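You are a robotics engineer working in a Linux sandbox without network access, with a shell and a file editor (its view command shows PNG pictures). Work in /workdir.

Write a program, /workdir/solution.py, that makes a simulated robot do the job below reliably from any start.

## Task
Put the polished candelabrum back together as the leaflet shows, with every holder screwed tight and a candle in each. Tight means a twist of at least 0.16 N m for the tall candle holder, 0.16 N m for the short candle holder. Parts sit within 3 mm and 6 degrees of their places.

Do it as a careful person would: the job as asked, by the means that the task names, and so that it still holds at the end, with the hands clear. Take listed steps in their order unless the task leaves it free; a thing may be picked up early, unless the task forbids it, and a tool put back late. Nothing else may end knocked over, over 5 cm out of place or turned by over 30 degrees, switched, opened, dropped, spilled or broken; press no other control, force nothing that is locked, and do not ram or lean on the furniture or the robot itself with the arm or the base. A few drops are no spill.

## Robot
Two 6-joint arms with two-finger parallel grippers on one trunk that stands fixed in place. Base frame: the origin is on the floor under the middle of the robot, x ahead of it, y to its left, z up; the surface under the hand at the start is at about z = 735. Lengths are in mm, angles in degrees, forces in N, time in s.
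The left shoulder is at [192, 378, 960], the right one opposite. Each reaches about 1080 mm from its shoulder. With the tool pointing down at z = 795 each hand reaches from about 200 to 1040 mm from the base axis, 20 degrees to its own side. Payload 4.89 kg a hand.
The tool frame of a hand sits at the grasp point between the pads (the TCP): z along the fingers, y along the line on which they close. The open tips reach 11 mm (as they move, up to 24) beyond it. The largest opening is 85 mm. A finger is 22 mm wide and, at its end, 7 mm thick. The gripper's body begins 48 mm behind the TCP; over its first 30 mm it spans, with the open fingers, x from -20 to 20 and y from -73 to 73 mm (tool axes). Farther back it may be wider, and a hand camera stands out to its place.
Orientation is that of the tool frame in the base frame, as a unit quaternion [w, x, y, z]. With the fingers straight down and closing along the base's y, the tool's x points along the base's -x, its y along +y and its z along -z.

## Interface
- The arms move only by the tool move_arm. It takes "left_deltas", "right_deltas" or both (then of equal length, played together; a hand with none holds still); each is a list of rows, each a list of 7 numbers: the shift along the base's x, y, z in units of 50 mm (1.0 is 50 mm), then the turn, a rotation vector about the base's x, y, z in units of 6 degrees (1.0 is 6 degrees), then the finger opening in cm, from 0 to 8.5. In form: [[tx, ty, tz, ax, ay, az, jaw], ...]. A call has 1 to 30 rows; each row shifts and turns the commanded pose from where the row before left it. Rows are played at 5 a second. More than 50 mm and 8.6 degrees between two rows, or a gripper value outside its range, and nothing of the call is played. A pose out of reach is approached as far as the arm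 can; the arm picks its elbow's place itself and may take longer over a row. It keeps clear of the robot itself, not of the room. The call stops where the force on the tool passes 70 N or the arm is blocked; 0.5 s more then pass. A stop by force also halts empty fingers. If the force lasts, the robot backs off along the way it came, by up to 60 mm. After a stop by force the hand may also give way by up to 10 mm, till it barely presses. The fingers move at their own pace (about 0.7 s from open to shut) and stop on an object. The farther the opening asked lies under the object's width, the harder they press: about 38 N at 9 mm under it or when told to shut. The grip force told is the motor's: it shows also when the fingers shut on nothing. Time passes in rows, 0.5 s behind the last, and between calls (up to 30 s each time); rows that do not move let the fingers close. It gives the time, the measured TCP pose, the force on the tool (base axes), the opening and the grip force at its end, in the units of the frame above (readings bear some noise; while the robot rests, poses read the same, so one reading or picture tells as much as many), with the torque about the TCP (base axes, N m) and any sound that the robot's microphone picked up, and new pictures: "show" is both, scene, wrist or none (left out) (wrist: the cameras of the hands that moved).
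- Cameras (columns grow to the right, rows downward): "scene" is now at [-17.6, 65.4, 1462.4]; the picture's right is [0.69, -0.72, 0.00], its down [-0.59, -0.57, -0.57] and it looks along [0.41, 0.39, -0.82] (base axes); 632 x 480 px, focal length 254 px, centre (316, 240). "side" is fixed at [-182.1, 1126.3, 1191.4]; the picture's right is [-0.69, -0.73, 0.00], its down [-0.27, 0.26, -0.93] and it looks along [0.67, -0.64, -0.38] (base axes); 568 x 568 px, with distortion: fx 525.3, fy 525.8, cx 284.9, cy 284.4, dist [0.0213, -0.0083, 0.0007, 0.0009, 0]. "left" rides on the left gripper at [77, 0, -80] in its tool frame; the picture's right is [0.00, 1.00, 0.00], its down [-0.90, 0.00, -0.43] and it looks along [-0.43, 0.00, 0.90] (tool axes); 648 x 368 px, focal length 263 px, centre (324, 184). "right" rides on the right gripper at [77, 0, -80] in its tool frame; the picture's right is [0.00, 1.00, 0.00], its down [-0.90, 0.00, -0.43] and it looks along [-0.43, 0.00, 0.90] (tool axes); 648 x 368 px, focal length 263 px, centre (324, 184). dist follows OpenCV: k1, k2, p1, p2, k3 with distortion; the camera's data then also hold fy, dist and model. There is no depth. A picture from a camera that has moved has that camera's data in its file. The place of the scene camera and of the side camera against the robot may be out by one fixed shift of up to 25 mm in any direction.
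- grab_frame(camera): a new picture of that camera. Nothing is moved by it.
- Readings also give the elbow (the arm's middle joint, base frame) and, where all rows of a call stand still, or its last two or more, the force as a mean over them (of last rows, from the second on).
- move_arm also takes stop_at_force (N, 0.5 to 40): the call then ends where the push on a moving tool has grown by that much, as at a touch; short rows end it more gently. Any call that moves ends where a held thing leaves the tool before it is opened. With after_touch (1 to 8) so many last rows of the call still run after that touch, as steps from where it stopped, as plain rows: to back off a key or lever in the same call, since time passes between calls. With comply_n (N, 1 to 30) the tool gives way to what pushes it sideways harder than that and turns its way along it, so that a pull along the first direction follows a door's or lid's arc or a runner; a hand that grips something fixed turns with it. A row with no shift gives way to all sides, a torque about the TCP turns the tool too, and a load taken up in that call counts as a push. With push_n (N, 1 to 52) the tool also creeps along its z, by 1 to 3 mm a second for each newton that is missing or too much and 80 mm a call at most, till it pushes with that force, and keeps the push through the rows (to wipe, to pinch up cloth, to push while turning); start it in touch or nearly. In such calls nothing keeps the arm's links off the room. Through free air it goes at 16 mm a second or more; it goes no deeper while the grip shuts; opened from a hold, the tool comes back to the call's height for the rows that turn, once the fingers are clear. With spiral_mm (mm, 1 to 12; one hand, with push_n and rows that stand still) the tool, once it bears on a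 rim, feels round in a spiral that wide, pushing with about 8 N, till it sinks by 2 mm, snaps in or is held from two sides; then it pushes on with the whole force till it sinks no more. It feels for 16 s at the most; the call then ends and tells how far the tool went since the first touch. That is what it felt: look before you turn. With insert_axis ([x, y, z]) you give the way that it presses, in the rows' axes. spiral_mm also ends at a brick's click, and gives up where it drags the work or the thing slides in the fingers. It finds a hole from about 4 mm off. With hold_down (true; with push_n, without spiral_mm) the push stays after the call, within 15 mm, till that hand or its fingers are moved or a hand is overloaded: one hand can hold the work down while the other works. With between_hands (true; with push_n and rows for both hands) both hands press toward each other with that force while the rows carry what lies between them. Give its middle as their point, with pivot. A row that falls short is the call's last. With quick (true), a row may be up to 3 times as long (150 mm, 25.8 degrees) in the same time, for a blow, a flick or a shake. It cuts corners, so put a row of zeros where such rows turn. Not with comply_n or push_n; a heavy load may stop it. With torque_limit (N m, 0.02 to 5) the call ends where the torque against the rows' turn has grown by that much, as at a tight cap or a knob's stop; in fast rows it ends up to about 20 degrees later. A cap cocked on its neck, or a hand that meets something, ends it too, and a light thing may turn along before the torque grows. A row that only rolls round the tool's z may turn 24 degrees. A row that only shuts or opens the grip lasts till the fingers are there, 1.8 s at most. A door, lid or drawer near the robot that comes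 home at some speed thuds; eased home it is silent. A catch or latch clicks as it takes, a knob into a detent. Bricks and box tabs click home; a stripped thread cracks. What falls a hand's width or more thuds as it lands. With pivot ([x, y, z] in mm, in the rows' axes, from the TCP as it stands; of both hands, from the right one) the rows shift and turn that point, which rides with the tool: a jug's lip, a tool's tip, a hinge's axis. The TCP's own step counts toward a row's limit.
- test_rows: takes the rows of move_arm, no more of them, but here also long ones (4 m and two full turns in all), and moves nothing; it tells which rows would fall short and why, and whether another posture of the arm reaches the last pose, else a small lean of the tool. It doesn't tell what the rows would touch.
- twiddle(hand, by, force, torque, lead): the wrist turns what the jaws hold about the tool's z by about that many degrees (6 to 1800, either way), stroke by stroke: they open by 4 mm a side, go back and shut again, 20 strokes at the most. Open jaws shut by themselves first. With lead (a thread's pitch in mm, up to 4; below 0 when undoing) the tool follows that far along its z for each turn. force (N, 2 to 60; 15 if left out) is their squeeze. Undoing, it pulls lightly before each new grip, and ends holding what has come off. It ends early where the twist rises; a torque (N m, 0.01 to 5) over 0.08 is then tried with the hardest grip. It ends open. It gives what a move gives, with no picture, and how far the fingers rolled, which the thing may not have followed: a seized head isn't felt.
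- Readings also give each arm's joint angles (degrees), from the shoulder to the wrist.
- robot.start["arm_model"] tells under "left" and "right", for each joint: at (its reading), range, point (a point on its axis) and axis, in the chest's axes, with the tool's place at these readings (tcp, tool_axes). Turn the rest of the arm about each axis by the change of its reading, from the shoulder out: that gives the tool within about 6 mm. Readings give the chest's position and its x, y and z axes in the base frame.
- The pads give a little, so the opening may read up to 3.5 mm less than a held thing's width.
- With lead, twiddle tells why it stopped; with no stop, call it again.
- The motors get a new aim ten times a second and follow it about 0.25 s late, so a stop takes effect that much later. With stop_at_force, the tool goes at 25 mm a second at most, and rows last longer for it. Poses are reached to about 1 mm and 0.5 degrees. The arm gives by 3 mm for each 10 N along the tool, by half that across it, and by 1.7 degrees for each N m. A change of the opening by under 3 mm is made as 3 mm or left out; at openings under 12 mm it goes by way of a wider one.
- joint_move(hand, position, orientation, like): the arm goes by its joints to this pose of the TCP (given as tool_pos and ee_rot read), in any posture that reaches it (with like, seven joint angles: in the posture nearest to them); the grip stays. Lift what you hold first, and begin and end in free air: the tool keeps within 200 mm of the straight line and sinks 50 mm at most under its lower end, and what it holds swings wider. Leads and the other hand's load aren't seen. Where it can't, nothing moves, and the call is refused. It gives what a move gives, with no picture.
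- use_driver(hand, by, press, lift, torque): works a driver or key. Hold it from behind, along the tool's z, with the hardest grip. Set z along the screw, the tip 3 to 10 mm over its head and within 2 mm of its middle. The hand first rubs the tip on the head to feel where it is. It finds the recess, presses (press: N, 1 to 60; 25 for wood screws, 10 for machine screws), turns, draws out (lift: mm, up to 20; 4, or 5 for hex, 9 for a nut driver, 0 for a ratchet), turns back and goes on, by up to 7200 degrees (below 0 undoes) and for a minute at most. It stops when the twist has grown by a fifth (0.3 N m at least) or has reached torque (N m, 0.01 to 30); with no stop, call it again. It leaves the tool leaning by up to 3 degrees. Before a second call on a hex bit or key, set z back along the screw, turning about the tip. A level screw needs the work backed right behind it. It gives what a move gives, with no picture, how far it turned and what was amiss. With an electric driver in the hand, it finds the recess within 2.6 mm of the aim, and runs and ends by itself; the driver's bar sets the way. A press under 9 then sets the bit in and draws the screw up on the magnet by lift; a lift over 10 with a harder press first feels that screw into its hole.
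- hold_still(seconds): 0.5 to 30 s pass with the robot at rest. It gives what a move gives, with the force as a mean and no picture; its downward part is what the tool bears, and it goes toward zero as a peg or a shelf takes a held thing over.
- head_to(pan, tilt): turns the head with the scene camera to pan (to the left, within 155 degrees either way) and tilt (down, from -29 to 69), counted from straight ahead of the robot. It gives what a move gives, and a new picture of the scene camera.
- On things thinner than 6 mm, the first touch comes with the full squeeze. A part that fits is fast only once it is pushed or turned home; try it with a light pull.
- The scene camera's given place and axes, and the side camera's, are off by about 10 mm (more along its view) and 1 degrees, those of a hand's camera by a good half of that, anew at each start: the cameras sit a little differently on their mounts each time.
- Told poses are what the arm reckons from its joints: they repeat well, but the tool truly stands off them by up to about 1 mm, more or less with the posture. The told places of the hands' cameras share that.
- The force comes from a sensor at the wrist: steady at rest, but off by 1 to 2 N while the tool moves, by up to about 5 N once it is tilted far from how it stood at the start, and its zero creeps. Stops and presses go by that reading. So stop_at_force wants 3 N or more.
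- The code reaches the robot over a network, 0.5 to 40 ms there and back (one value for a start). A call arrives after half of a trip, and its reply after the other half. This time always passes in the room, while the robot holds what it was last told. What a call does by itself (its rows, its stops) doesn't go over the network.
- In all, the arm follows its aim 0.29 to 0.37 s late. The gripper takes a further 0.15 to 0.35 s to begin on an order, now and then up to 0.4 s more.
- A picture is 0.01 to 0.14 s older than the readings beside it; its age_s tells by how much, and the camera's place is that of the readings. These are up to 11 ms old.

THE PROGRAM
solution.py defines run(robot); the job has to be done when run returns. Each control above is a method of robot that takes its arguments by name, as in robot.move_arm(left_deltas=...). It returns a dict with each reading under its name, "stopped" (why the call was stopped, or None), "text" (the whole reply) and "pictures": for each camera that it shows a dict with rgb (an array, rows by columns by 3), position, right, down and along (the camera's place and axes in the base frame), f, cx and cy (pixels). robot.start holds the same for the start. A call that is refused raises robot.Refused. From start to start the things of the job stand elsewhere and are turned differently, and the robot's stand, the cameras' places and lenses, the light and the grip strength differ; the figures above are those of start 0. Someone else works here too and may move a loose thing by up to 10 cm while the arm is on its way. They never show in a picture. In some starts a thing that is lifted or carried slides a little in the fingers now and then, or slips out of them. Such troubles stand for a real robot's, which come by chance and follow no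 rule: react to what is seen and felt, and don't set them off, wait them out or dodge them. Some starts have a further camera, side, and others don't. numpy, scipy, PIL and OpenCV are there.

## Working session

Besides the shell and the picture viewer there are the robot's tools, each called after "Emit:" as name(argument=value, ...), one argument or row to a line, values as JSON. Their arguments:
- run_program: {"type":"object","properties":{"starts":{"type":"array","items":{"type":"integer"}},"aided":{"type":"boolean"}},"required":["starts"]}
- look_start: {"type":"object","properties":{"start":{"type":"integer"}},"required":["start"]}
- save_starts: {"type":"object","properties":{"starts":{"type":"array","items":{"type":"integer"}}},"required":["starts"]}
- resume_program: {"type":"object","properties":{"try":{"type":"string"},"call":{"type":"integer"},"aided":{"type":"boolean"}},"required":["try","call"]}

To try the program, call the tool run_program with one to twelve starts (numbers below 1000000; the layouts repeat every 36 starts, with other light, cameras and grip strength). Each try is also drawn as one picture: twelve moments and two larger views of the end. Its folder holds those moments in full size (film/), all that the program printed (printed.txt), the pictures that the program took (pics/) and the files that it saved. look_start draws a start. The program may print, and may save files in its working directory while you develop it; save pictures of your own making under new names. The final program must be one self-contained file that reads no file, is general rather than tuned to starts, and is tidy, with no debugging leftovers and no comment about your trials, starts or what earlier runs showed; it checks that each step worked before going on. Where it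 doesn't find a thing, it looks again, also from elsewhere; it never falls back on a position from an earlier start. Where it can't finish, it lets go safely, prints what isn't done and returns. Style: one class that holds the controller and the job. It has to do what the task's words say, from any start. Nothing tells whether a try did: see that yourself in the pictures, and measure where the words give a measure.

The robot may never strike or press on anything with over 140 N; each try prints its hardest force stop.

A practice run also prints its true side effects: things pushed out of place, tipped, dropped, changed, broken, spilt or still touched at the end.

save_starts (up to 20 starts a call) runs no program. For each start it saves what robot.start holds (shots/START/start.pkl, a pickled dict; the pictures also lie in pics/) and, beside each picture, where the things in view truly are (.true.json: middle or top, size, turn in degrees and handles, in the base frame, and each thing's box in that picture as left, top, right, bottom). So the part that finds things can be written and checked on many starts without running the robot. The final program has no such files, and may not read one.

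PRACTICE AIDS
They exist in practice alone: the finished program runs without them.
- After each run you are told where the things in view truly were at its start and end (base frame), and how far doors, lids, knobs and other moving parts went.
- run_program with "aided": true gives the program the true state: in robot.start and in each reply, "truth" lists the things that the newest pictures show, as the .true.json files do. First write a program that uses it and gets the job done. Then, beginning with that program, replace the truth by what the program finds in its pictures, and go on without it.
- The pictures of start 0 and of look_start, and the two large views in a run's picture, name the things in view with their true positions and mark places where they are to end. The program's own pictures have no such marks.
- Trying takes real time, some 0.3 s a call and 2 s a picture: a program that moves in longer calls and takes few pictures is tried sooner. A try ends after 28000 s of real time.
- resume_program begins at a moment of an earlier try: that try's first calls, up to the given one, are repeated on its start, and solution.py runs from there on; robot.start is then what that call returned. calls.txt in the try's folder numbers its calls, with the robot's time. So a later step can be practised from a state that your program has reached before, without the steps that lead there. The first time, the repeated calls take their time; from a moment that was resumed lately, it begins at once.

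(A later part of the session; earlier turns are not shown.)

```bash
cd /workdir; cat > mont.py <<'E'
import sys
from PIL import Image, ImageDraw
def mont(files,out,cols=2,scale=1.0,labels=None):
    ims=[Image.open(f).convert('RGB') if isinstance(f,str) else Image.fromarray(f) for f in files]
    ims=[i.resize((int(i.width*scale),int(i.height*scale)),Image.LANCZOS) for i in ims]
    w=max(i.width for i in ims);h=max(i.height for i in ims)
    rows=(len(ims)+cols-1)//cols
    M=Image.new('RGB',(w*cols,h*rows))
    d=ImageDraw.Draw(M)
    for k,i in enumerate(ims):
        M.paste(i,((k%cols)*w,(k//cols)*h))
        l=labels[k] if labels else (files[k][-40:] if isinstance(files[k],str) else str(k))
        d.text(((k%cols)*w+3,(k//cols)*h+3),l,fill=(255,255,0))
    M.save(out)
if __name__=='__main__':
    mont(sys.argv[4:],sys.argv[1],int(sys.argv[2]),float(sys.argv[3]))
E
mkdir -p v; python3 mont.py v/a.png 3 1 shots/{1,2,3,4,5,6}/pics/000_side.png; python3 mont.py v/b.png 3 1 shots/{7,8,9,10,11,12}/pics/000_scene.png
```

```text
(no output)
```

View /workdir/v/a.png

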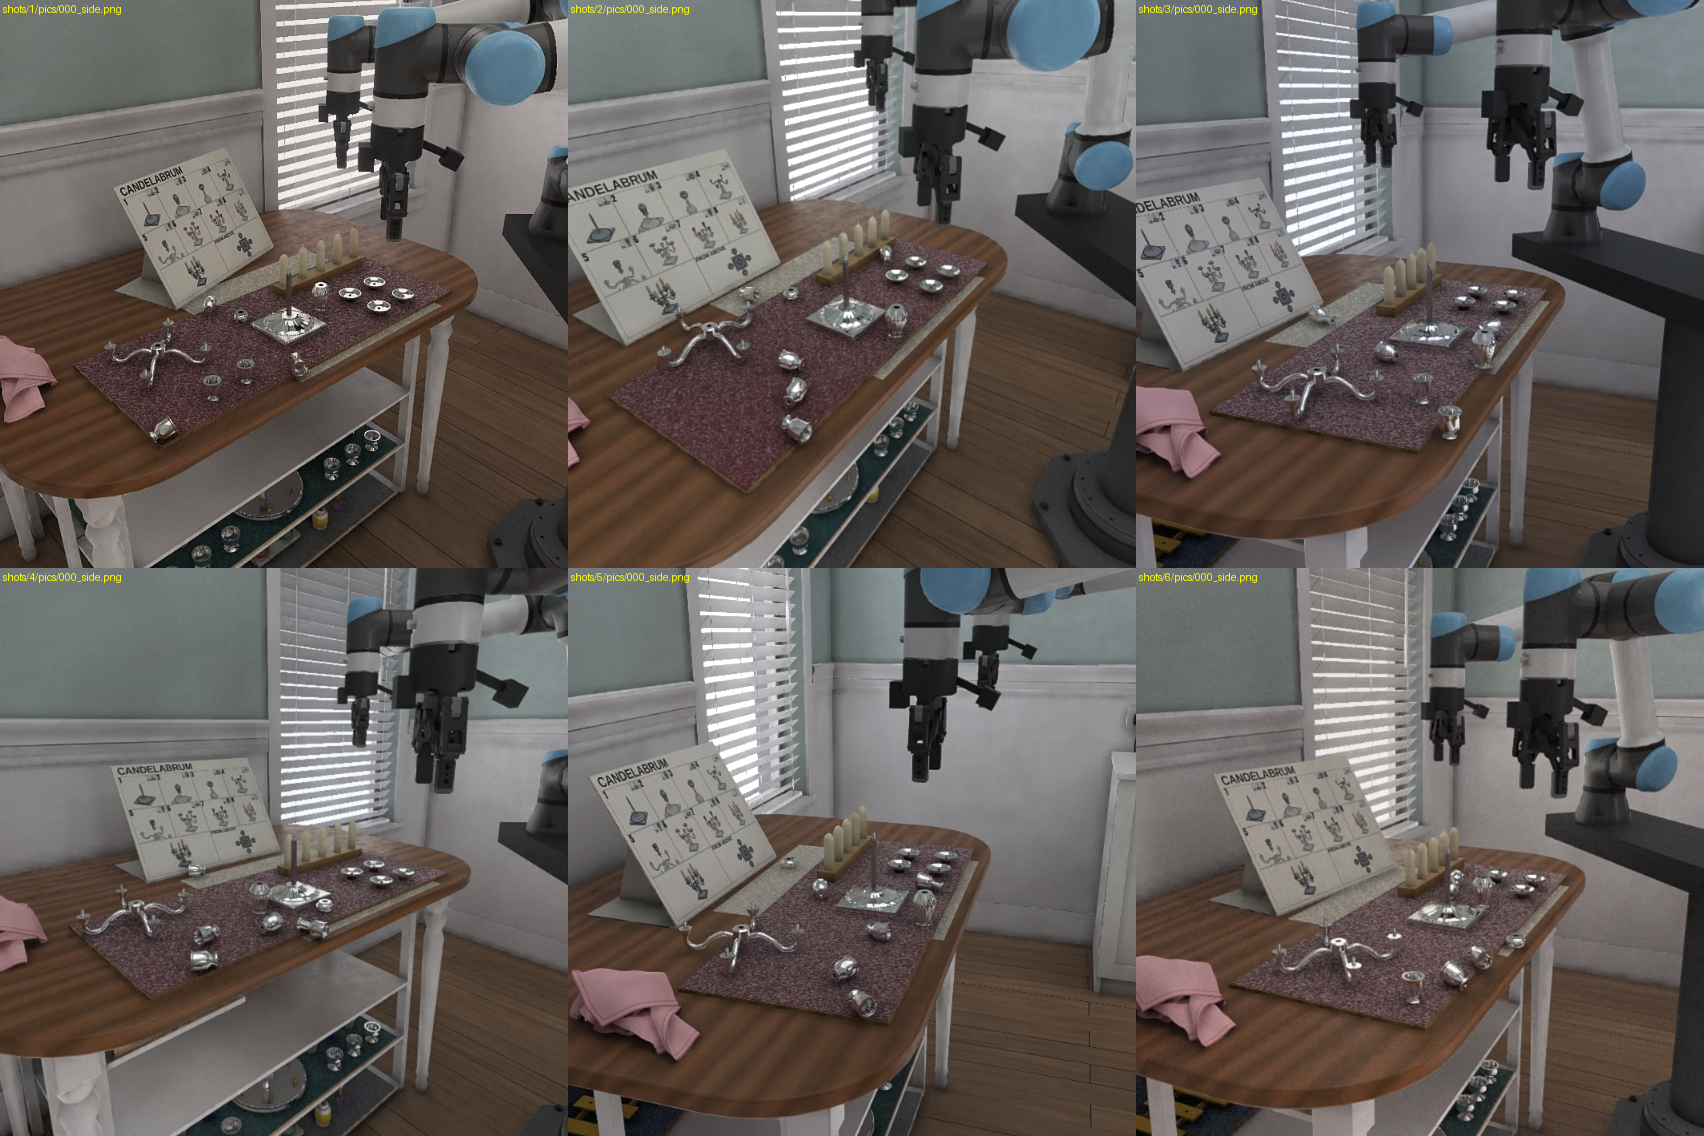

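View /workdir/v/b.png

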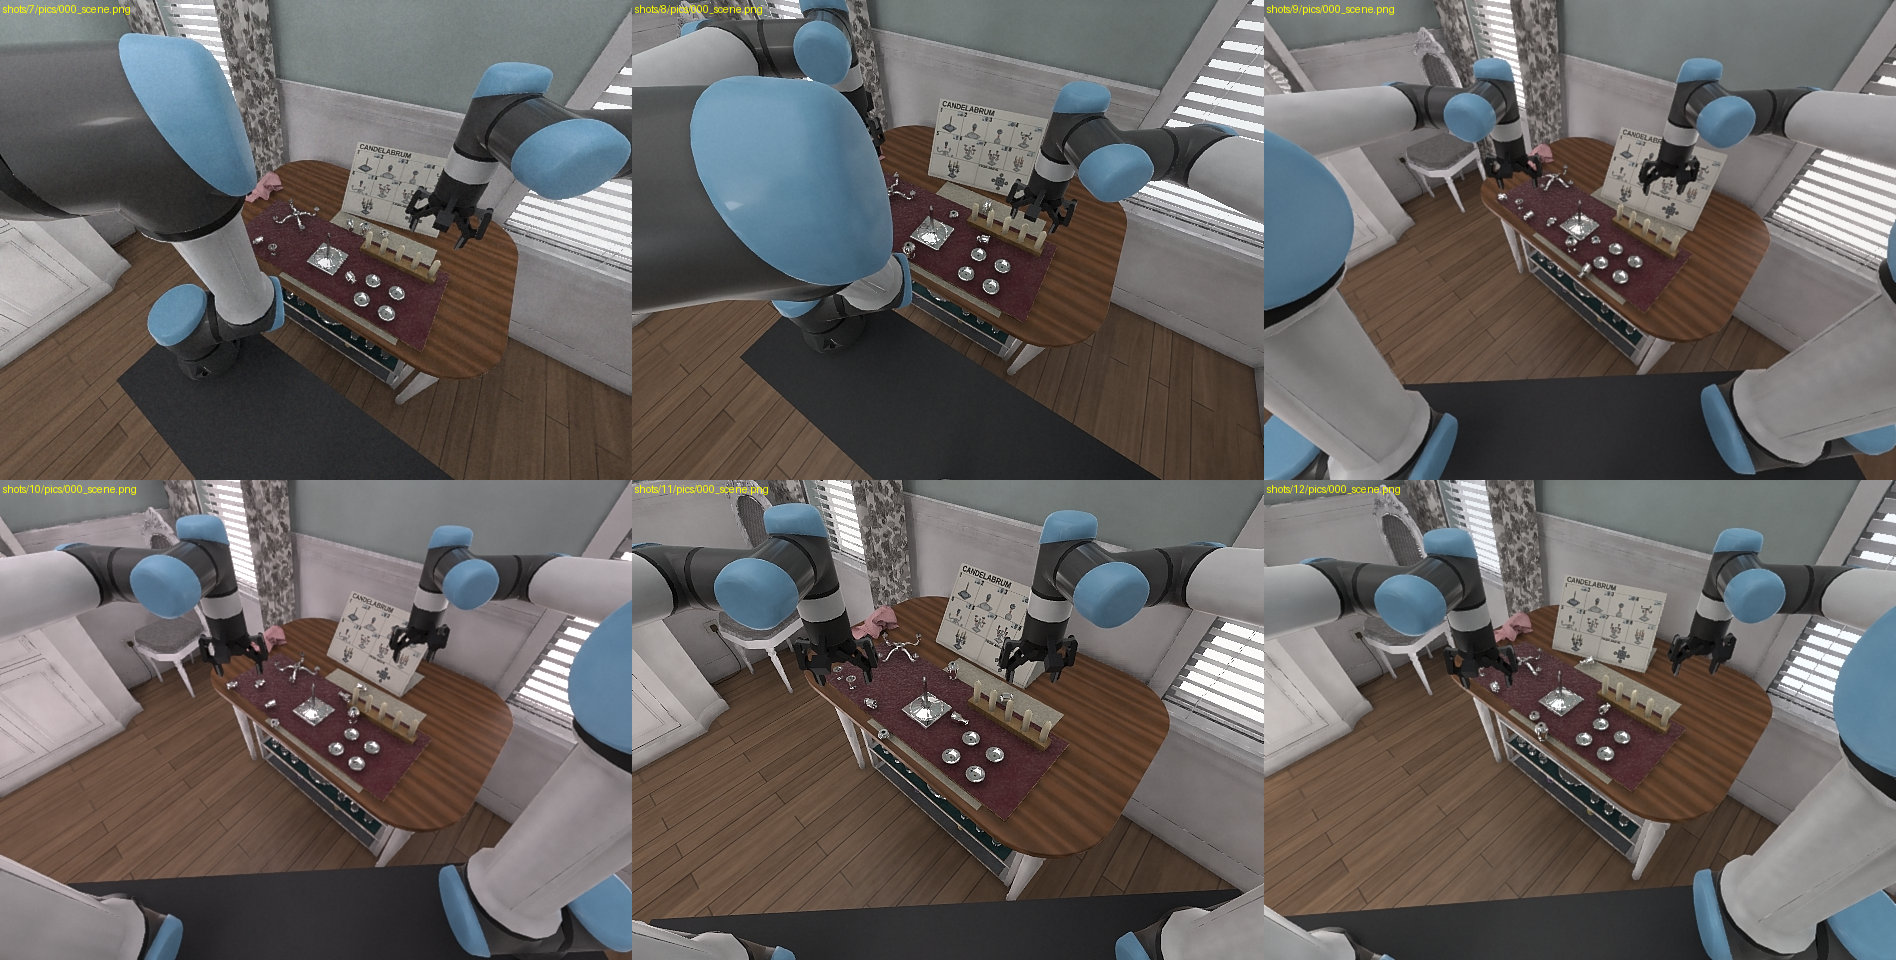

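```bash
cd /workdir; cat > tab2.py <<'E'
import json,glob,pickle,numpy as np
import collections
rows=collections.defaultdict(list)
for s in range(36):
    th={}
    for f in glob.glob(f'shots/{s}/pics/*.true.json'):
        for t in json.load(open(f))['things']:
            th[(t['name'],tuple(t['centre']))]=t
    th=list(th.values())
    pans=np.array([t['centre'] for t in th if t['name']=='drip pan'])
    yaw=[t['yaw'] for t in th if t['name']=='drip pan'][0]+90
    c=pans.mean(0); a=np.radians(yaw); R=np.array([[np.cos(a),-np.sin(a),0],[np.sin(a),np.cos(a),0],[0,0,1]])
    cand=np.array([t['centre'] for t in th if t['name']=='ivory candle']).mean(0)
    print(s,'pans',c[:2].round(),'yaw',yaw,'n',len(th),'cand',(R.T@(cand-c))[:2].round(), collections.Counter(t['name'][:6] for t in th).values())
    for t in th:
        if t['name'] in('drip pan','ivory candle'):continue
        p=R.T@(np.array(t['centre'])-c*[1,1,0])
        rows[t['name']].append((s,*p.round(),(t['yaw']-yaw+180)%360-180,t['tilt'],tuple(t['size'])))
for k,v in rows.items():
    print(k)
    print('  '+'\n  '.join(' | '.join('%d: %4d %4d %d y%4d t%2d'%r[:6] for r in v[i:i+3]) for i in range(0,len(v),3)), set(r[6] for r in v))
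E
python3 tab2.py
```

```text
0 pans [378. 220.] yaw 0.0 n 16 cand [172.   8.] dict_values([1, 1, 1, 4, 5, 1, 3])
1 pans [ 564. -112.] yaw -45.0 n 16 cand [172.   8.] dict_values([1, 1, 1, 4, 5, 1, 3])
2 pans [ 564. -182.] yaw -45.0 n 16 cand [172.   7.] dict_values([1, 1, 1, 4, 5, 1, 3])
3 pans [ 458. -147.] yaw -45.0 n 16 cand [172.   7.] dict_values([1, 1, 1, 4, 5, 1, 3])
4 pans [ 599. -147.] yaw -45.0 n 16 cand [172.   8.] dict_values([1, 1, 1, 4, 5, 1, 3])
5 pans [ 628. -280.] yaw 0.0 n 16 cand [172.   8.] dict_values([1, 1, 1, 4, 5, 1, 3])
6 pans [528. -76.] yaw -45.0 n 16 cand [173.   7.] dict_values([1, 1, 1, 4, 5, 1, 3])
7 pans [478. 120.] yaw 0.0 n 16 cand [172.   8.] dict_values([1, 1, 1, 4, 5, 1, 3])
8 pans [428. 170.] yaw 0.0 n 16 cand [172.   8.] dict_values([1, 1, 1, 4, 5, 1, 3])
9 pans [ 528. -147.] yaw -45.0 n 16 cand [173.   7.] dict_values([1, 1, 1, 4, 5, 1, 3])
10 pans [ 528. -147.] yaw -45.0 n 16 cand [173.   8.] dict_values([1, 1, 1, 4, 5, 1, 3])
11 pans [528. -76.] yaw -45.0 n 16 cand [173.   7.] dict_values([1, 1, 1, 4, 5, 1, 3])
12 pans [ 599. -147.] yaw -45.0 n 16 cand [172.   8.] dict_values([1, 1, 1, 4, 5, 1, 3])
13 pans [457.  -6.] yaw -45.0 n 16 cand [172.   8.] dict_values([1, 1, 1, 4, 5, 1, 3])
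14 pans [378. 220.] yaw 0.0 n 16 cand [172.   8.] dict_values([1, 1, 1, 4, 5, 1, 3])
15 pans [ 458. -147.] yaw -45.0 n 16 cand [172.   7.] dict_values([1, 1, 1, 4, 5, 1, 3])
16 pans [ 457. -147.] yaw -45.0 n 16 cand [173.   8.] dict_values([1, 1, 1, 4, 5, 1, 3])
17 pans [328. 220.] yaw 0.0 n 16 cand [172.   8.] dict_values([1, 1, 1, 4, 5, 1, 3])
18 pans [478. 120.] yaw 0.0 n 16 cand [172.   8.] dict_values([1, 1, 1, 4, 5, 1, 3])
19 pans [457. -76.] yaw -45.0 n 16 cand [173.   7.] dict_values([1, 1, 1, 4, 5, 1, 3])
20 pans [ 493. -112.] yaw -45.0 n 16 cand [172.   8.] dict_values([1, 1, 1, 4, 5, 1, 3])
21 pans [457.  -6.] yaw -45.0 n 16 cand [172.   8.] dict_values([1, 1, 1, 4, 5, 1, 3])
22 pans [478. 120.] yaw 0.0 n 16 cand [172.   8.] dict_values([1, 1, 1, 4, 5, 1, 3])
23 pans [ 493. -112.] yaw -45.0 n 16 cand [172.   8.] dict_values([1, 1, 1, 4, 5, 1, 3])
24 pans [ 458. -147.] yaw -45.0 n 16 cand [172.   7.] dict_values([1, 1, 1, 4, 5, 1, 3])
25 pans [ 528. -147.] yaw -45.0 n 16 cand [173.   8.] dict_values([1, 1, 1, 4, 5, 1, 3])
26 pans [378. 220.] yaw 0.0 n 16 cand [172.   8.] dict_values([1, 1, 1, 4, 5, 1, 3])
27 pans [378. 170.] yaw 0.0 n 16 cand [172.   8.] dict_values([1, 1, 1, 4, 5, 1, 3])
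28 pans [ 493. -112.] yaw -45.0 n 16 cand [172.   8.] dict_values([1, 1, 1, 4, 5, 1, 3])
29 pans [ 528. -147.] yaw -45.0 n 16 cand [173.   8.] dict_values([1, 1, 1, 4, 5, 1, 3])
30 pans [493. -41.] yaw -45.0 n 16 cand [173.   7.] dict_values([1, 1, 1, 4, 5, 1, 3])
31 pans [328. 270.] yaw 0.0 n 16 cand [172.   8.] dict_values([1, 1, 1, 4, 5, 1, 3])
32 pans [478. 120.] yaw 0.0 n 16 cand [172.   8.] dict_values([1, 1, 1, 4, 5, 1, 3])
33 pans [ 493. -253.] yaw -45.0 n 16 cand [172.   7.] dict_values([1, 1, 1, 4, 5, 1, 3])
34 pans [478. 120.] yaw 0.0 n 16 cand [172.   8.] dict_values([1, 1, 1, 4, 5, 1, 3])
35 pans [ 628. -280.] yaw 0.0 n 16 cand [172.   8.] dict_values([1, 1, 1, 4, 5, 1, 3])
fluted column
  0:  -68  294 772 y -16 t 0 | 1:   62  118 772 y 120 t 0 | 2:  -60  217 772 y-121 t 0
  3:  -85  323 772 y 135 t 0 | 4:   39  327 772 y  48 t 0 | 5:  -64  292 772 y  80 t 0
  6:   14  124 772 y -75 t 0 | 7:  254  178 764 y-170 t 0 | 8:  -68  240 772 y -56 t 0
  9:  -57  173 772 y-180 t 0 | 10:  112   90 772 y 161 t 0 | 11:  227  276 772 y  -2 t 0
  12: -107  163 764 y  54 t 0 | 13:  261  148 764 y 112 t 0 | 14:  110  100 772 y  20 t 0
  15:  224  155 772 y -20 t 0 | 16:  184  284 772 y 110 t 0 | 17:  168  314 772 y   5 t 0
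  18:  -70  268 772 y -40 t 0 | 19: -106  290 764 y 114 t 0 | 20:  -75  204 772 y  69 t 0
  21:  -86  272 772 y-125 t 0 | 22:  272  266 754 y -67 t81 | 23:   64  321 772 y-180 t 0
  24: -104  299 764 y  16 t 0 | 25:  -77  240 772 y-135 t 0 | 26:  -56  106 772 y  27 t 0
  27:   18  110 772 y -62 t 0 | 28:  -62  339 772 y-113 t 0 | 29:   42  123 772 y-178 t 0
  30:  -78  250 772 y-106 t 0 | 31:  112   94 772 y 156 t 0 | 32:    8  128 772 y -56 t 0
  33:  -75  190 772 y-151 t 0 | 34:  270  310 764 y   4 t 0 | 35:  -86  322 772 y-145 t 0 {(42.0, 40.0, 58.0)}
round collar
  0:  -66  150 753 y  10 t 0 | 1:  141  282 753 y  16 t 0 | 2:  193  228 753 y -42 t 0
  3:  223   18 753 y 130 t 0 | 4:  -47  232 753 y -45 t 0 | 5:  292   60 745 y  63 t 0
  6: -105  289 745 y-120 t 0 | 7:  294  106 745 y 173 t 0 | 8:  162  208 753 y  15 t 0
  9:   30  128 753 y-103 t 0 | 10:  -96  291 749 y  93 t29 | 11: -108  251 745 y  -1 t 0
  12:  -69  240 753 y-157 t 0 | 13:  119  114 753 y 178 t 0 | 14: -102  212 748 y-135 t22
  15:  301    0 745 y  74 t 0 | 16:  -74  230 753 y  58 t 0 | 17:  220  180 753 y 178 t 0
  18:  274   12 745 y 129 t 0 | 19: -104  177 745 y  15 t 0 | 20:  119  -45 753 y 158 t 0
  21:  -75  175 753 y 126 t 0 | 22:  -58  242 753 y 178 t 0 | 23: -106   96 745 y-104 t 0
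  24:  231   86 753 y  23 t 0 | 25:  172  258 753 y -82 t 0 | 26:  278  136 745 y   9 t 0
  27:  272   26 745 y 104 t 0 | 28: -103  237 748 y -99 t15 | 29:  241  194 750 y  81 t30
  30: -105  347 746 y  44 t 4 | 31:  112  -52 753 y  52 t 0 | 32:  170  288 753 y -50 t 0
  33:  146  334 753 y  99 t 0 | 34:  -96  108 750 y  20 t37 | 35:  104  -68 753 y 106 t 0 {(35.0, 33.0, 20.0)}
candelabrum branch
  0:  118  502 766 y -45 t 0 | 1:  117  503 766 y -45 t 0 | 2:  200  438 766 y  -3 t 0
  3:  112  526 766 y-171 t 0 | 4:  151  530 766 y  82 t 0 | 5:  196  488 766 y 104 t 0
  6:  118  503 766 y -45 t 0 | 7:  162  460 766 y-128 t 0 | 8:  120  474 766 y -68 t 0
  9:  187  518 766 y  10 t 0 | 10:  177  448 766 y 120 t 0 | 11:  197  516 766 y  87 t 0
  12:   97  482 766 y  89 t 0 | 13:  155  485 766 y  22 t 0 | 14:  186  496 766 y  16 t 0
  15:  131  503 766 y -66 t 0 | 16:  118  503 766 y -45 t 0 | 17:  158  504 766 y -66 t 0
  18:  174  544 766 y-175 t 0 | 19:  162  476 766 y  -5 t 0 | 20:  177  515 766 y -68 t 0
  21:  183  494 766 y-169 t 0 | 22:  124  490 766 y -17 t 0 | 23:  163  517 766 y -71 t 0
  24:  150  499 766 y 116 t 0 | 25:  146  474 766 y 137 t 0 | 26:  174  448 766 y  70 t 0
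  27:  160  532 766 y -71 t 0 | 28:  152  497 766 y 122 t 0 | 29:  200  473 766 y   2 t 0
  30:  115  478 766 y   9 t 0 | 31:  202  492 766 y  88 t 0 | 32:  156  492 766 y  78 t 0
  33:  156  546 766 y-176 t 0 | 34:  118  502 766 y -45 t 0 | 35:  144  512 766 y-126 t 0 {(206.0, 206.0, 50.0)}
tall candle holder
  0:  292   20 749 y 140 t82 | 1:  -80  322 756 y -96 t83 | 2:  119  -37 757 y  59 t81
  3:  281  205 749 y  95 t81 | 4:  -97  320 752 y-171 t93 | 5:  -42  128 757 y-123 t81
  6:   91  105 757 y-176 t81 | 7:  252  242 752 y -59 t94 | 8:  266  124 749 y-172 t82
  9: -105   64 753 y-180 t72 | 10:  184  184 757 y  21 t82 | 11:   81  116 757 y-144 t81
  12:  289  310 749 y-145 t81 | 13:  -98  325 752 y-117 t93 | 14:  282  110 749 y -29 t81
  15: -119  275 747 y 136 t71 | 16:  309  191 749 y  72 t82 | 17:  274  166 749 y 162 t82
  18:  -38  136 757 y-162 t81 | 19:  300  230 749 y -93 t82 | 20:   69  117 757 y-126 t81
  21:  294   62 749 y-176 t82 | 22:   50  100 757 y -61 t82 | 23:  246  159 752 y  16 t93
  24:   33  114 757 y -77 t82 | 25:  103  -84 757 y 178 t82 | 26:   60  130 757 y  50 t81
  27:  282  252 749 y-172 t81 | 28:   95  119 757 y  41 t81 | 29:  247  115 752 y  -5 t93
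  30:  320  228 749 y  -1 t82 | 31:  220  -68 756 y  63 t83 | 32:  242   94 752 y -20 t93
  33:  115   18 757 y  12 t82 | 34:  242  174 752 y -35 t93 | 35:  -12  136 757 y  58 t82 {(31.0, 31.0, 52.0)}
short candle holder
  0:  -42  418 762 y   0 t 0 | 0:  -74  620 758 y-170 t89 | 0:  -42  568 762 y   0 t 0
  1:  -43  418 762 y   0 t 0 | 1:  -43  493 762 y   0 t 0 | 1:  -73  615 758 y  79 t73
  2:  -27  467 758 y-175 t87 | 2:  -77  518 758 y  89 t90 | 2:   29  407 758 y-148 t87
  3:   68  364 758 y  82 t87 | 3:  -43  493 762 y   0 t 0 | 3: -110  566 754 y-167 t 0
  4:  -45  374 758 y 175 t87 | 4:   -2  477 758 y-160 t87 | 4:  -76  532 758 y 160 t87
  5:   -4  380 758 y  81 t87 | 5:   10  534 758 y 151 t87 | 5:  -44  612 758 y-121 t87
  6:  -82  409 758 y-133 t91 | 6:  -78  495 758 y 162 t69 | 6:  -42  567 762 y   0 t 0
  7:  -42  418 762 y   0 t 0 | 7:  -36  502 758 y-128 t87 | 7:  -78  606 758 y-175 t69
  8:  -70  488 758 y -73 t87 | 8:  -66  354 758 y 136 t87 | 8:  -82  604 758 y-140 t90
  9:  -61  414 758 y 171 t87 | 9:  -42  492 762 y   0 t 0 | 9:  -59  586 758 y -72 t87
  10:  -49  368 758 y-118 t87 | 10:    7  499 758 y  71 t87 | 10:  -79  576 758 y-105 t90
  11:  -58  375 758 y 170 t87 | 11:  -42  492 762 y   0 t 0 | 11:  -42  567 762 y   0 t 0
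  12:  -69  446 758 y 172 t87 | 12:  -35  629 755 y 106 t46 | 12:  -43  568 762 y   0 t 0
  13:  -71  438 758 y 166 t87 | 13:  -81  508 758 y 106 t91 | 13:  -79  588 758 y-157 t87
  14:   10  470 758 y 132 t87 | 14:  -60  472 758 y 162 t87 | 14:  -42  598 758 y -29 t87
  15:  -72  420 758 y  63 t89 | 15:  -43  493 762 y   0 t 0 | 15:  -69  591 758 y 120 t87
  16:  -67  393 758 y-124 t87 | 16:  -74  514 758 y -45 t87 | 16:  -42  568 762 y   0 t 0
  17:  -56  438 758 y 136 t87 | 17:  -42  492 762 y   0 t 0 | 17:   -8  592 758 y -80 t87
  18:  -18  398 758 y  94 t87 | 18:  -42  492 762 y   0 t 0 | 18:   12  574 758 y 107 t87
  19:  -42  418 762 y   0 t 0 | 19:  -81  645 754 y 108 t 0 | 19:  -81  476 757 y 155 t63
  20:  -79  389 758 y 172 t87 | 20:  -64  468 758 y-144 t87 | 20:  -59  555 758 y  98 t87
  21:   12  409 758 y-179 t87 | 21:   10  474 758 y -44 t87 | 21:   31  561 758 y-172 t87
  22:  -66  378 758 y 120 t87 | 22:  -42  492 762 y   0 t 0 | 22:  -52  616 758 y 100 t87
  23:  -43  418 762 y   0 t 0 | 23:  -43  493 762 y   0 t 0 | 23:  -65  554 758 y  19 t87
  24:  -42  417 762 y   0 t 0 | 24:  -27  486 758 y-134 t87 | 24:  -31  543 758 y   1 t87
  25:  -43  418 762 y   0 t 0 | 25:  -43  493 762 y   0 t 0 | 25:  -43  568 762 y   0 t 0
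  26:  -42  418 762 y   0 t 0 | 26:  -80  356 758 y 179 t87 | 26:  -72  596 758 y 163 t87
  27:  -70  354 758 y 167 t87 | 27: -106  482 754 y-143 t 0 | 27:  -42  568 762 y   0 t 0
  28:  -81  425 758 y 108 t91 | 28:  -52  475 758 y-138 t87 | 28:  -64  532 758 y -85 t87
  29:   48  460 758 y 176 t87 | 29:  -43  564 758 y -36 t87 | 29:   40  520 758 y  28 t87
  30:  -75  433 758 y-178 t87 | 30:  -71  490 758 y  93 t87 | 30:  -42  567 762 y   0 t 0
  31:  -70  424 758 y 118 t87 | 31:  -42  492 762 y   0 t 0 | 31:    0  546 758 y 179 t87
  32:  -70  388 758 y  -8 t87 | 32:   -2  482 758 y 153 t87 | 32:  -54  590 758 y   8 t87
  33:  -42  417 762 y   0 t 0 | 33:  -42  492 762 y   0 t 0 | 33:  -43  568 762 y   0 t 0
  34:  -72  346 758 y  81 t88 | 34:  -42  492 762 y   0 t 0 | 34:  -68  602 758 y-138 t87
  35:  -42  418 762 y   0 t 0 | 35:  -80  486 757 y-175 t65 | 35:  -50  606 758 y-152 t87 {(31.0, 31.0, 38.0)}
```

```bash
cd /workdir; mkdir -p dev; cat > dev/lib0.py <<'E'
import numpy as np, cv2, pickle
from scipy.spatial.transform import Rotation as Rot
def unit(v):
    v=np.asarray(v,float); return v/np.linalg.norm(v)
def down(yaw=0,tilt=0):
    R=np.diag([-1.,1,-1])
    return Rot.from_euler('z',yaw,degrees=True).as_matrix()@Rot.from_euler('y',-tilt,degrees=True).as_matrix()@R
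class B:
    def __init__(s,robot):
        s.r=robot; s.st=dict(robot.start); s.jaw={h:min(8.5,s.st[h+'_grip_width']/10) for h in('left','right')}; s.n=0
    def up(s,o):
        s.st.update(o); return o
    def pos(s,h): return np.array(s.st[h+'_tool_pos'])
    def rot(s,h):
        w,x,y,z=s.st[h+'_ee_rot']; return Rot.from_quat([x,y,z,w]).as_matrix()
    def rows(s,h,p,R,step=45,astep=8):
        d=np.asarray(p,float)-s.pos(h); rv=np.degrees(Rot.from_matrix(R@s.rot(h).T).as_rotvec())
        n=int(max(1,np.ceil(np.linalg.norm(d)/step),np.ceil(np.linalg.norm(rv)/astep)))
        return [[*(d/n/50),*(rv/n/6),s.jaw[h]] for _ in range(n)]
    def go(s,h,p,R=None,jaw=None,step=45,astep=8,**k):
        if R is None: R=s.rot(h)
        if jaw is not None: s.jaw[h]=jaw/10
        rows=s.rows(h,p,R,step,astep)
        while rows:
            o=s.up(s.r.move_arm(**{h+'_deltas':[list(map(float,r)) for r in rows[:30]]},**k)); rows=rows[30:]
            if o['stopped']: print('stopped',o['stopped']); break
        print(h,'at',s.pos(h),'err',(s.pos(h)-p).round(1),round(np.degrees(Rot.from_matrix(R@s.rot(h).T).magnitude()),2),'F',s.st[h+'_contact_force'],'w',s.st[h+'_grip_width'],'t',s.st['time_s'])
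        return o
    def grip(s,h,w):
        s.jaw[h]=w/10
        o=s.up(s.r.move_arm(**{h+'_deltas':[[0,0,0,0,0,0,w/10]]}))
        print(h,'grip',s.st[h+'_grip_width'],s.st[h+'_grasp_force'],'F',s.st[h+'_contact_force'])
        return o
    def pic(s,c,name=None):
        o=s.r.grab_frame(camera=c); p=o['pictures'][c]
        return p
    def look(s,h,target,dist,yaw,pitch):
        # camera looks at target; pitch below the horizontal
        R=down(yaw,90-pitch-25.5)
        along=R@np.array([-.4305,0,.9026]); cam=np.asarray(target)-dist*along
        s.go(h,cam-R@np.array([77,0,-80.]),R); return s.pic(h)
E
cat > dev/e1.py <<'E'
def run(robot):
    b=B(robot)
    b.go('right',[450,-550,1100])
    b.look('left',[1020,60,860],330,0,40)
    b.look('left',[1020,60,860],240,0,40)
    b.look('left',[700,-30,790],250,0,60)
    b.look('left',[824,207,770],220,0,60)
    b.look('left',[620,150,760],220,0,70)
    o=b.r.grab_frame(camera='scene'); print(o['text']); print(o.keys())
E
cat dev/lib0.py dev/e1.py > solution.py
```

```text
(no output)
```

Emit:
run_program(
  starts=[5],
  aided=true,
)

```text
start 5: the program ran to its end; ended at 11 s after 12 calls; force stops 0; side effects: none; picture: runs/004_start5/film.png
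truly, at the start (base frame, mm): fluted column middle [564.0, 11.0, 772.0], turned 80.0 degrees; round collar middle [920.0, -220.0, 745.0], turned 63.0 degrees; candelabrum branch middle [824.0, 207.0, 766.0], turned 104.0 degrees; drip pan middle [585.0, -238.0, 758.0], turned -90.0 degrees; drip pan middle [585.0, -323.0, 758.0], turned -90.0 degrees; drip pan middle [670.0, -238.0, 758.0], turned -90.0 degrees; drip pan middle [670.0, -323.0, 758.0], turned -90.0 degrees; ivory candle middle [800.0, -153.0, 793.0], turned -90.0 degrees; ivory candle middle [800.0, -213.0, 793.0], turned -90.0 degrees; ivory candle middle [800.0, -273.0, 793.0], turned -90.0 degrees; ivory candle middle [800.0, -333.0, 793.0], turned -90.0 degrees; ivory candle middle [800.0, -393.0, 793.0], turned -90.0 degrees; tall candle holder middle [586.0, -153.0, 757.0], turned -123.0 degrees; short candle holder middle [624.0, 99.0, 758.0], turned 81.0 degrees; short candle holder middle [637.0, 254.0, 758.0], turned 151.0 degrees; short candle holder middle [583.0, 332.0, 758.0], turned -121.0 degrees
truly, at the end (base frame, mm): fluted column middle [564.0, 11.0, 772.0], turned 80.0 degrees; round collar middle [920.0, -220.0, 745.0], turned 63.0 degrees; candelabrum branch middle [824.0, 207.0, 766.0], turned 104.0 degrees; drip pan middle [585.0, -238.0, 758.0], turned -90.0 degrees; drip pan middle [585.0, -323.0, 758.0], turned -90.0 degrees; drip pan middle [670.0, -238.0, 758.0], turned -90.0 degrees; drip pan middle [670.0, -323.0, 758.0], turned -90.0 degrees; ivory candle middle [800.0, -153.0, 793.0], turned -90.0 degrees; ivory candle middle [800.0, -213.0, 793.0], turned -90.0 degrees; ivory candle middle [800.0, -273.0, 793.0], turned -90.0 degrees; ivory candle middle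 [800.0, -333.0, 793.0], turned -90.0 degrees; ivory candle middle [800.0, -393.0, 793.0], turned -90.0 degrees; tall candle holder middle [586.0, -153.0, 757.0], turned -123.0 degrees; short candle holder middle [624.0, 99.0, 758.0], turned 81.0 degrees; short candle holder middle [637.0, 254.0, 758.0], turned 151.0 degrees; short candle holder middle [583.0, 332.0, 758.0], turned -121.0 degrees
right at [ 450.  -549.6 1100. ] err [0.  0.4 0. ] 0.32 F [0.5, 0.3, 0.5] w 85.2 t 1.5
left at [ 871.    60.2 1031.1] err [ 0.6  0.2 -0.2] 0.44 F [1.0, 0.4, -0.1] w 85.2 t 3.7
left at [938.8  60.  974.4] err [-0.6  0.   1. ] 0.38 F [1.2, 0.6, 0.7] w 85.2 t 4.8
left at [657.5 -31.2 932.4] err [-0.5 -1.2 -0.4] 0.5 F [1.2, 0.3, -0.3] w 85.2 t 6.9
left at [797.9 207.8 886.5] err [ 0.9  0.8 -0.3] 0.28 F [0.5, -0.3, 0.2] w 85.2 t 8.9
left at [613.9 149.1 879.4] err [ 0.2 -0.9 -0.3] 0.58 F [0.5, 0.5, -0.7] w 85.2 t 10.6
taken
dict_keys(['stopped', 'text', 'taken', 'truth', 'pictures'])
```

```bash
cd /workdir; ls -R runs/004_start5; cat runs/004_start5/calls.txt; python3 mont.py v/a.png 1 2.5 runs/004_start5/pics/*left.png  2>&1 | tail -1
```

```text
runs/004_start5:
calls.txt
film
film.png
pics
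printed.txt
solution.py

runs/004_start5/film:
00_0s.png
01_0s.png
02_7s.png
03_7s.png
04_7s.png
05_7s.png
06_11s.png
07_11s.png
08_11s.png
09_11s.png
10_11s.png
11_11s.png

runs/004_start5/pics:
000_left.json
000_left.png
000_right.json
000_right.png
000_scene.json
000_scene.png
000_side.json
000_side.png
003_left.json
003_left.png
005_left.json
005_left.png
008_left.json
008_left.png
010_left.json
010_left.png
012_left.json
012_left.png
013_scene.json
013_scene.png
1 1.5 s move_arm
2 3.7 s move_arm
3 3.7 s grab_frame
4 4.8 s move_arm
5 4.8 s grab_frame
6 6.9 s move_arm
7 6.9 s grab_frame
8 8.9 s move_arm
9 8.9 s grab_frame
10 10.6 s move_arm
11 10.6 s grab_frame
12 10.7 s grab_frame
```

View /workdir/runs/004_start5/film.png

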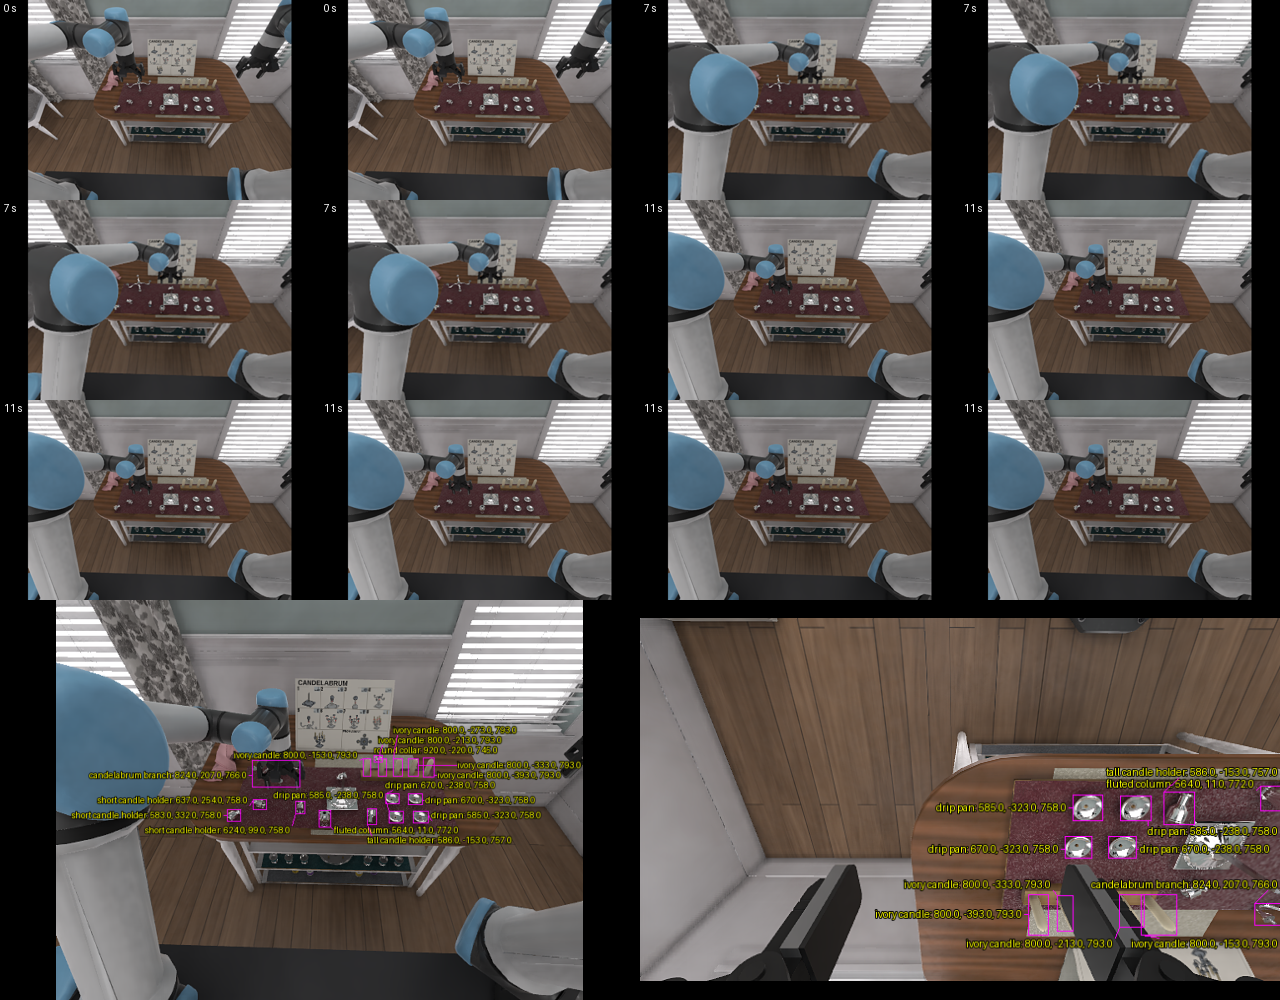

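```bash
cd /workdir; python3 -c "
from PIL import Image
for n in ['003','005','008','010','012']:
    i=Image.open(f'runs/004_start5/pics/{n}_left.png').rotate(180); i.resize((i.width*3,i.height*3),Image.BICUBIC).save(f'v/{n}.png')
"
```

```text
(no output)
```

View /workdir/v/005.png

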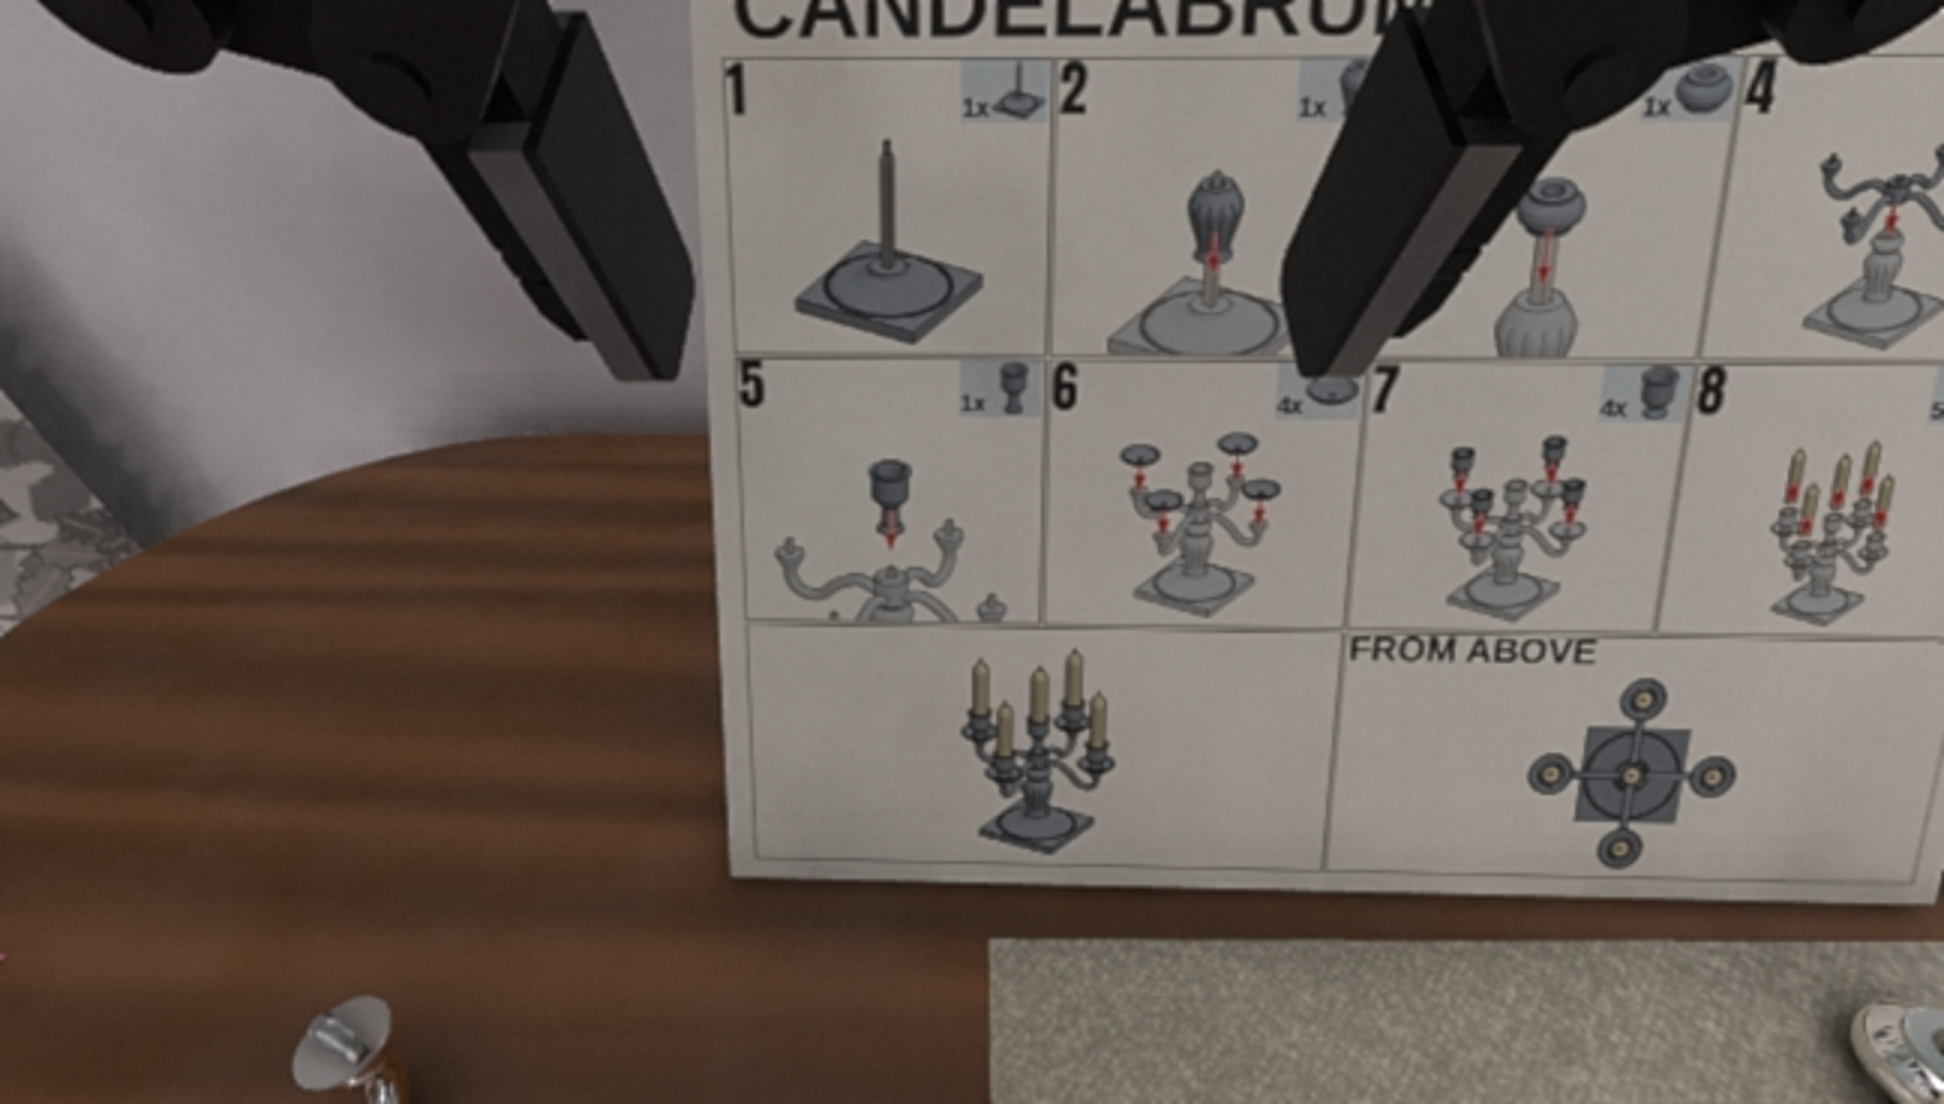

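View /workdir/v/008.png

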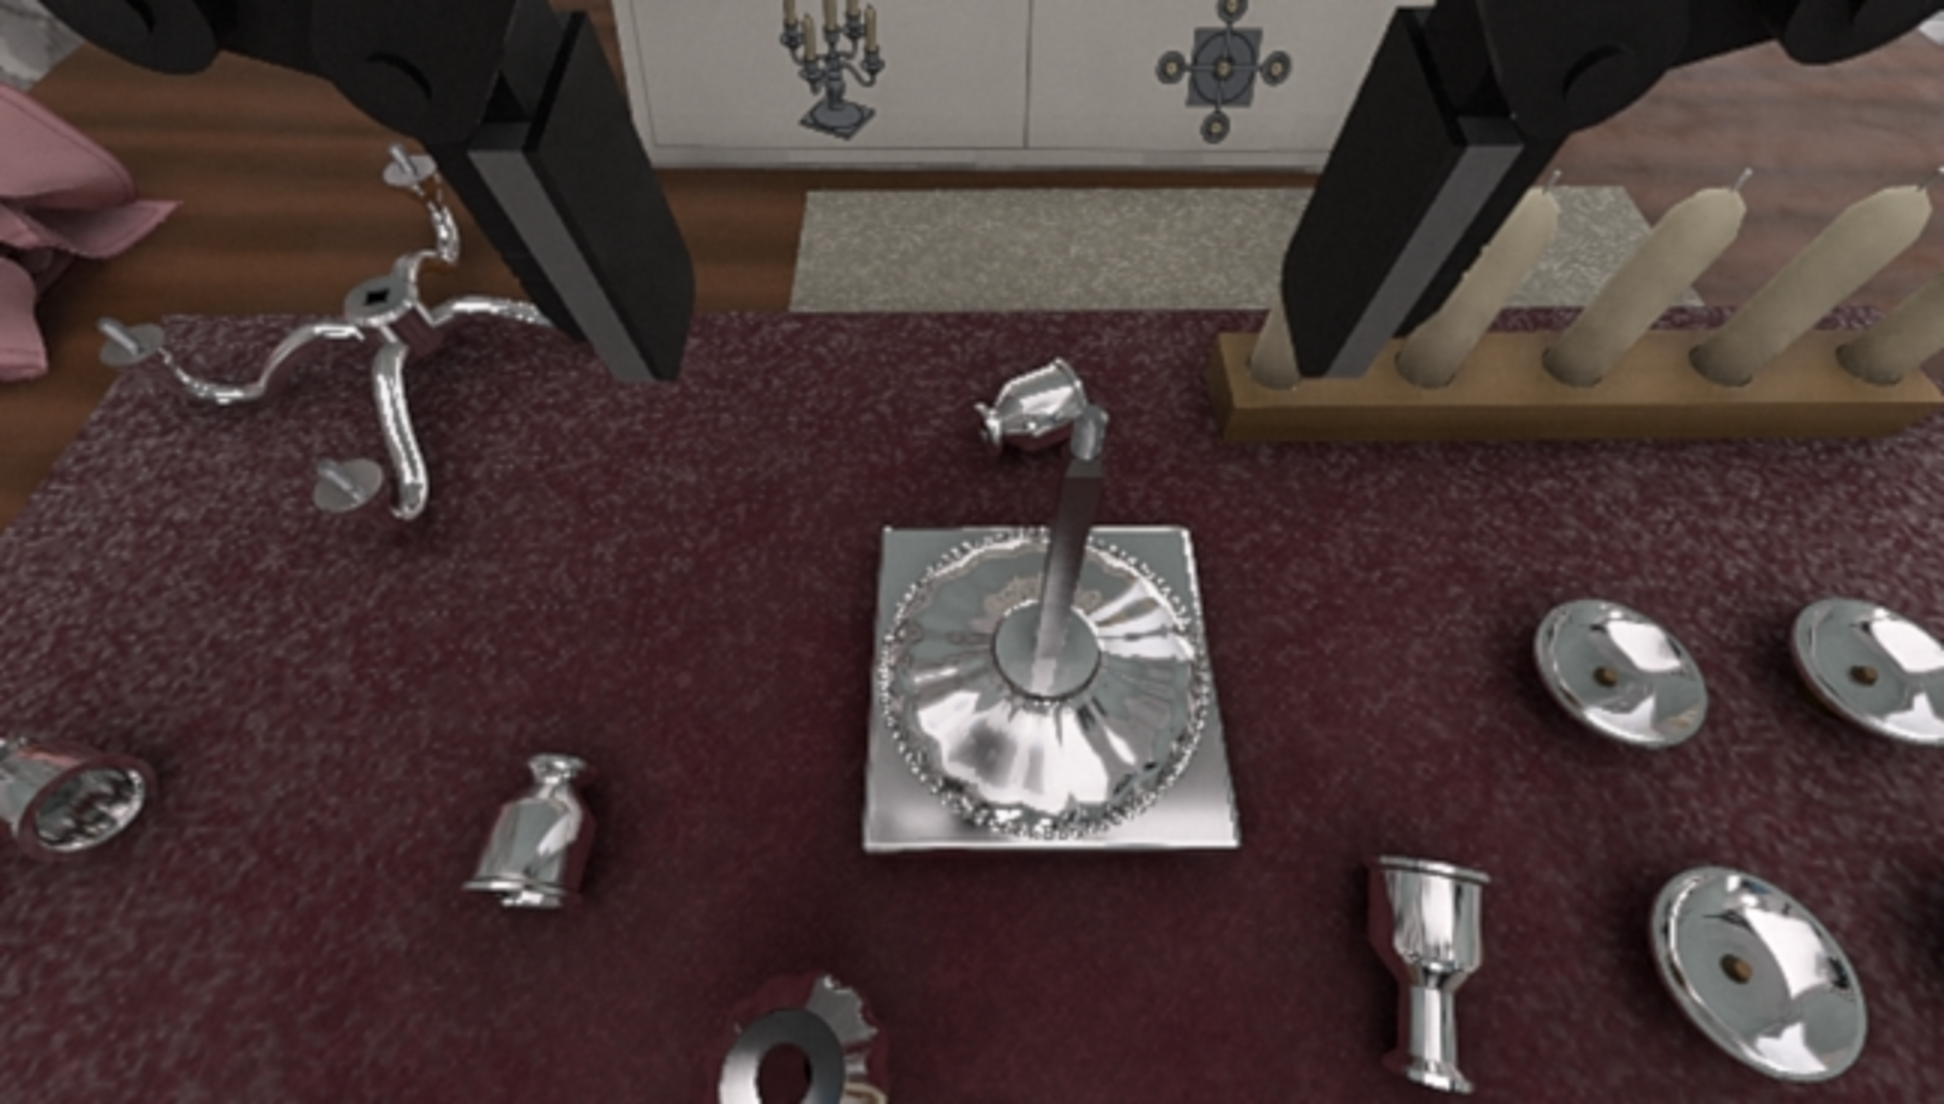

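```bash
cd /workdir; python3 -c "
from PIL import Image
from mont import mont
import numpy as np
mont([np.array(Image.open(f'runs/004_start5/pics/{n}_left.png').rotate(180)) for n in ['010','012']],'v/a.png',1,2)
"
```

```text
(no output)
```

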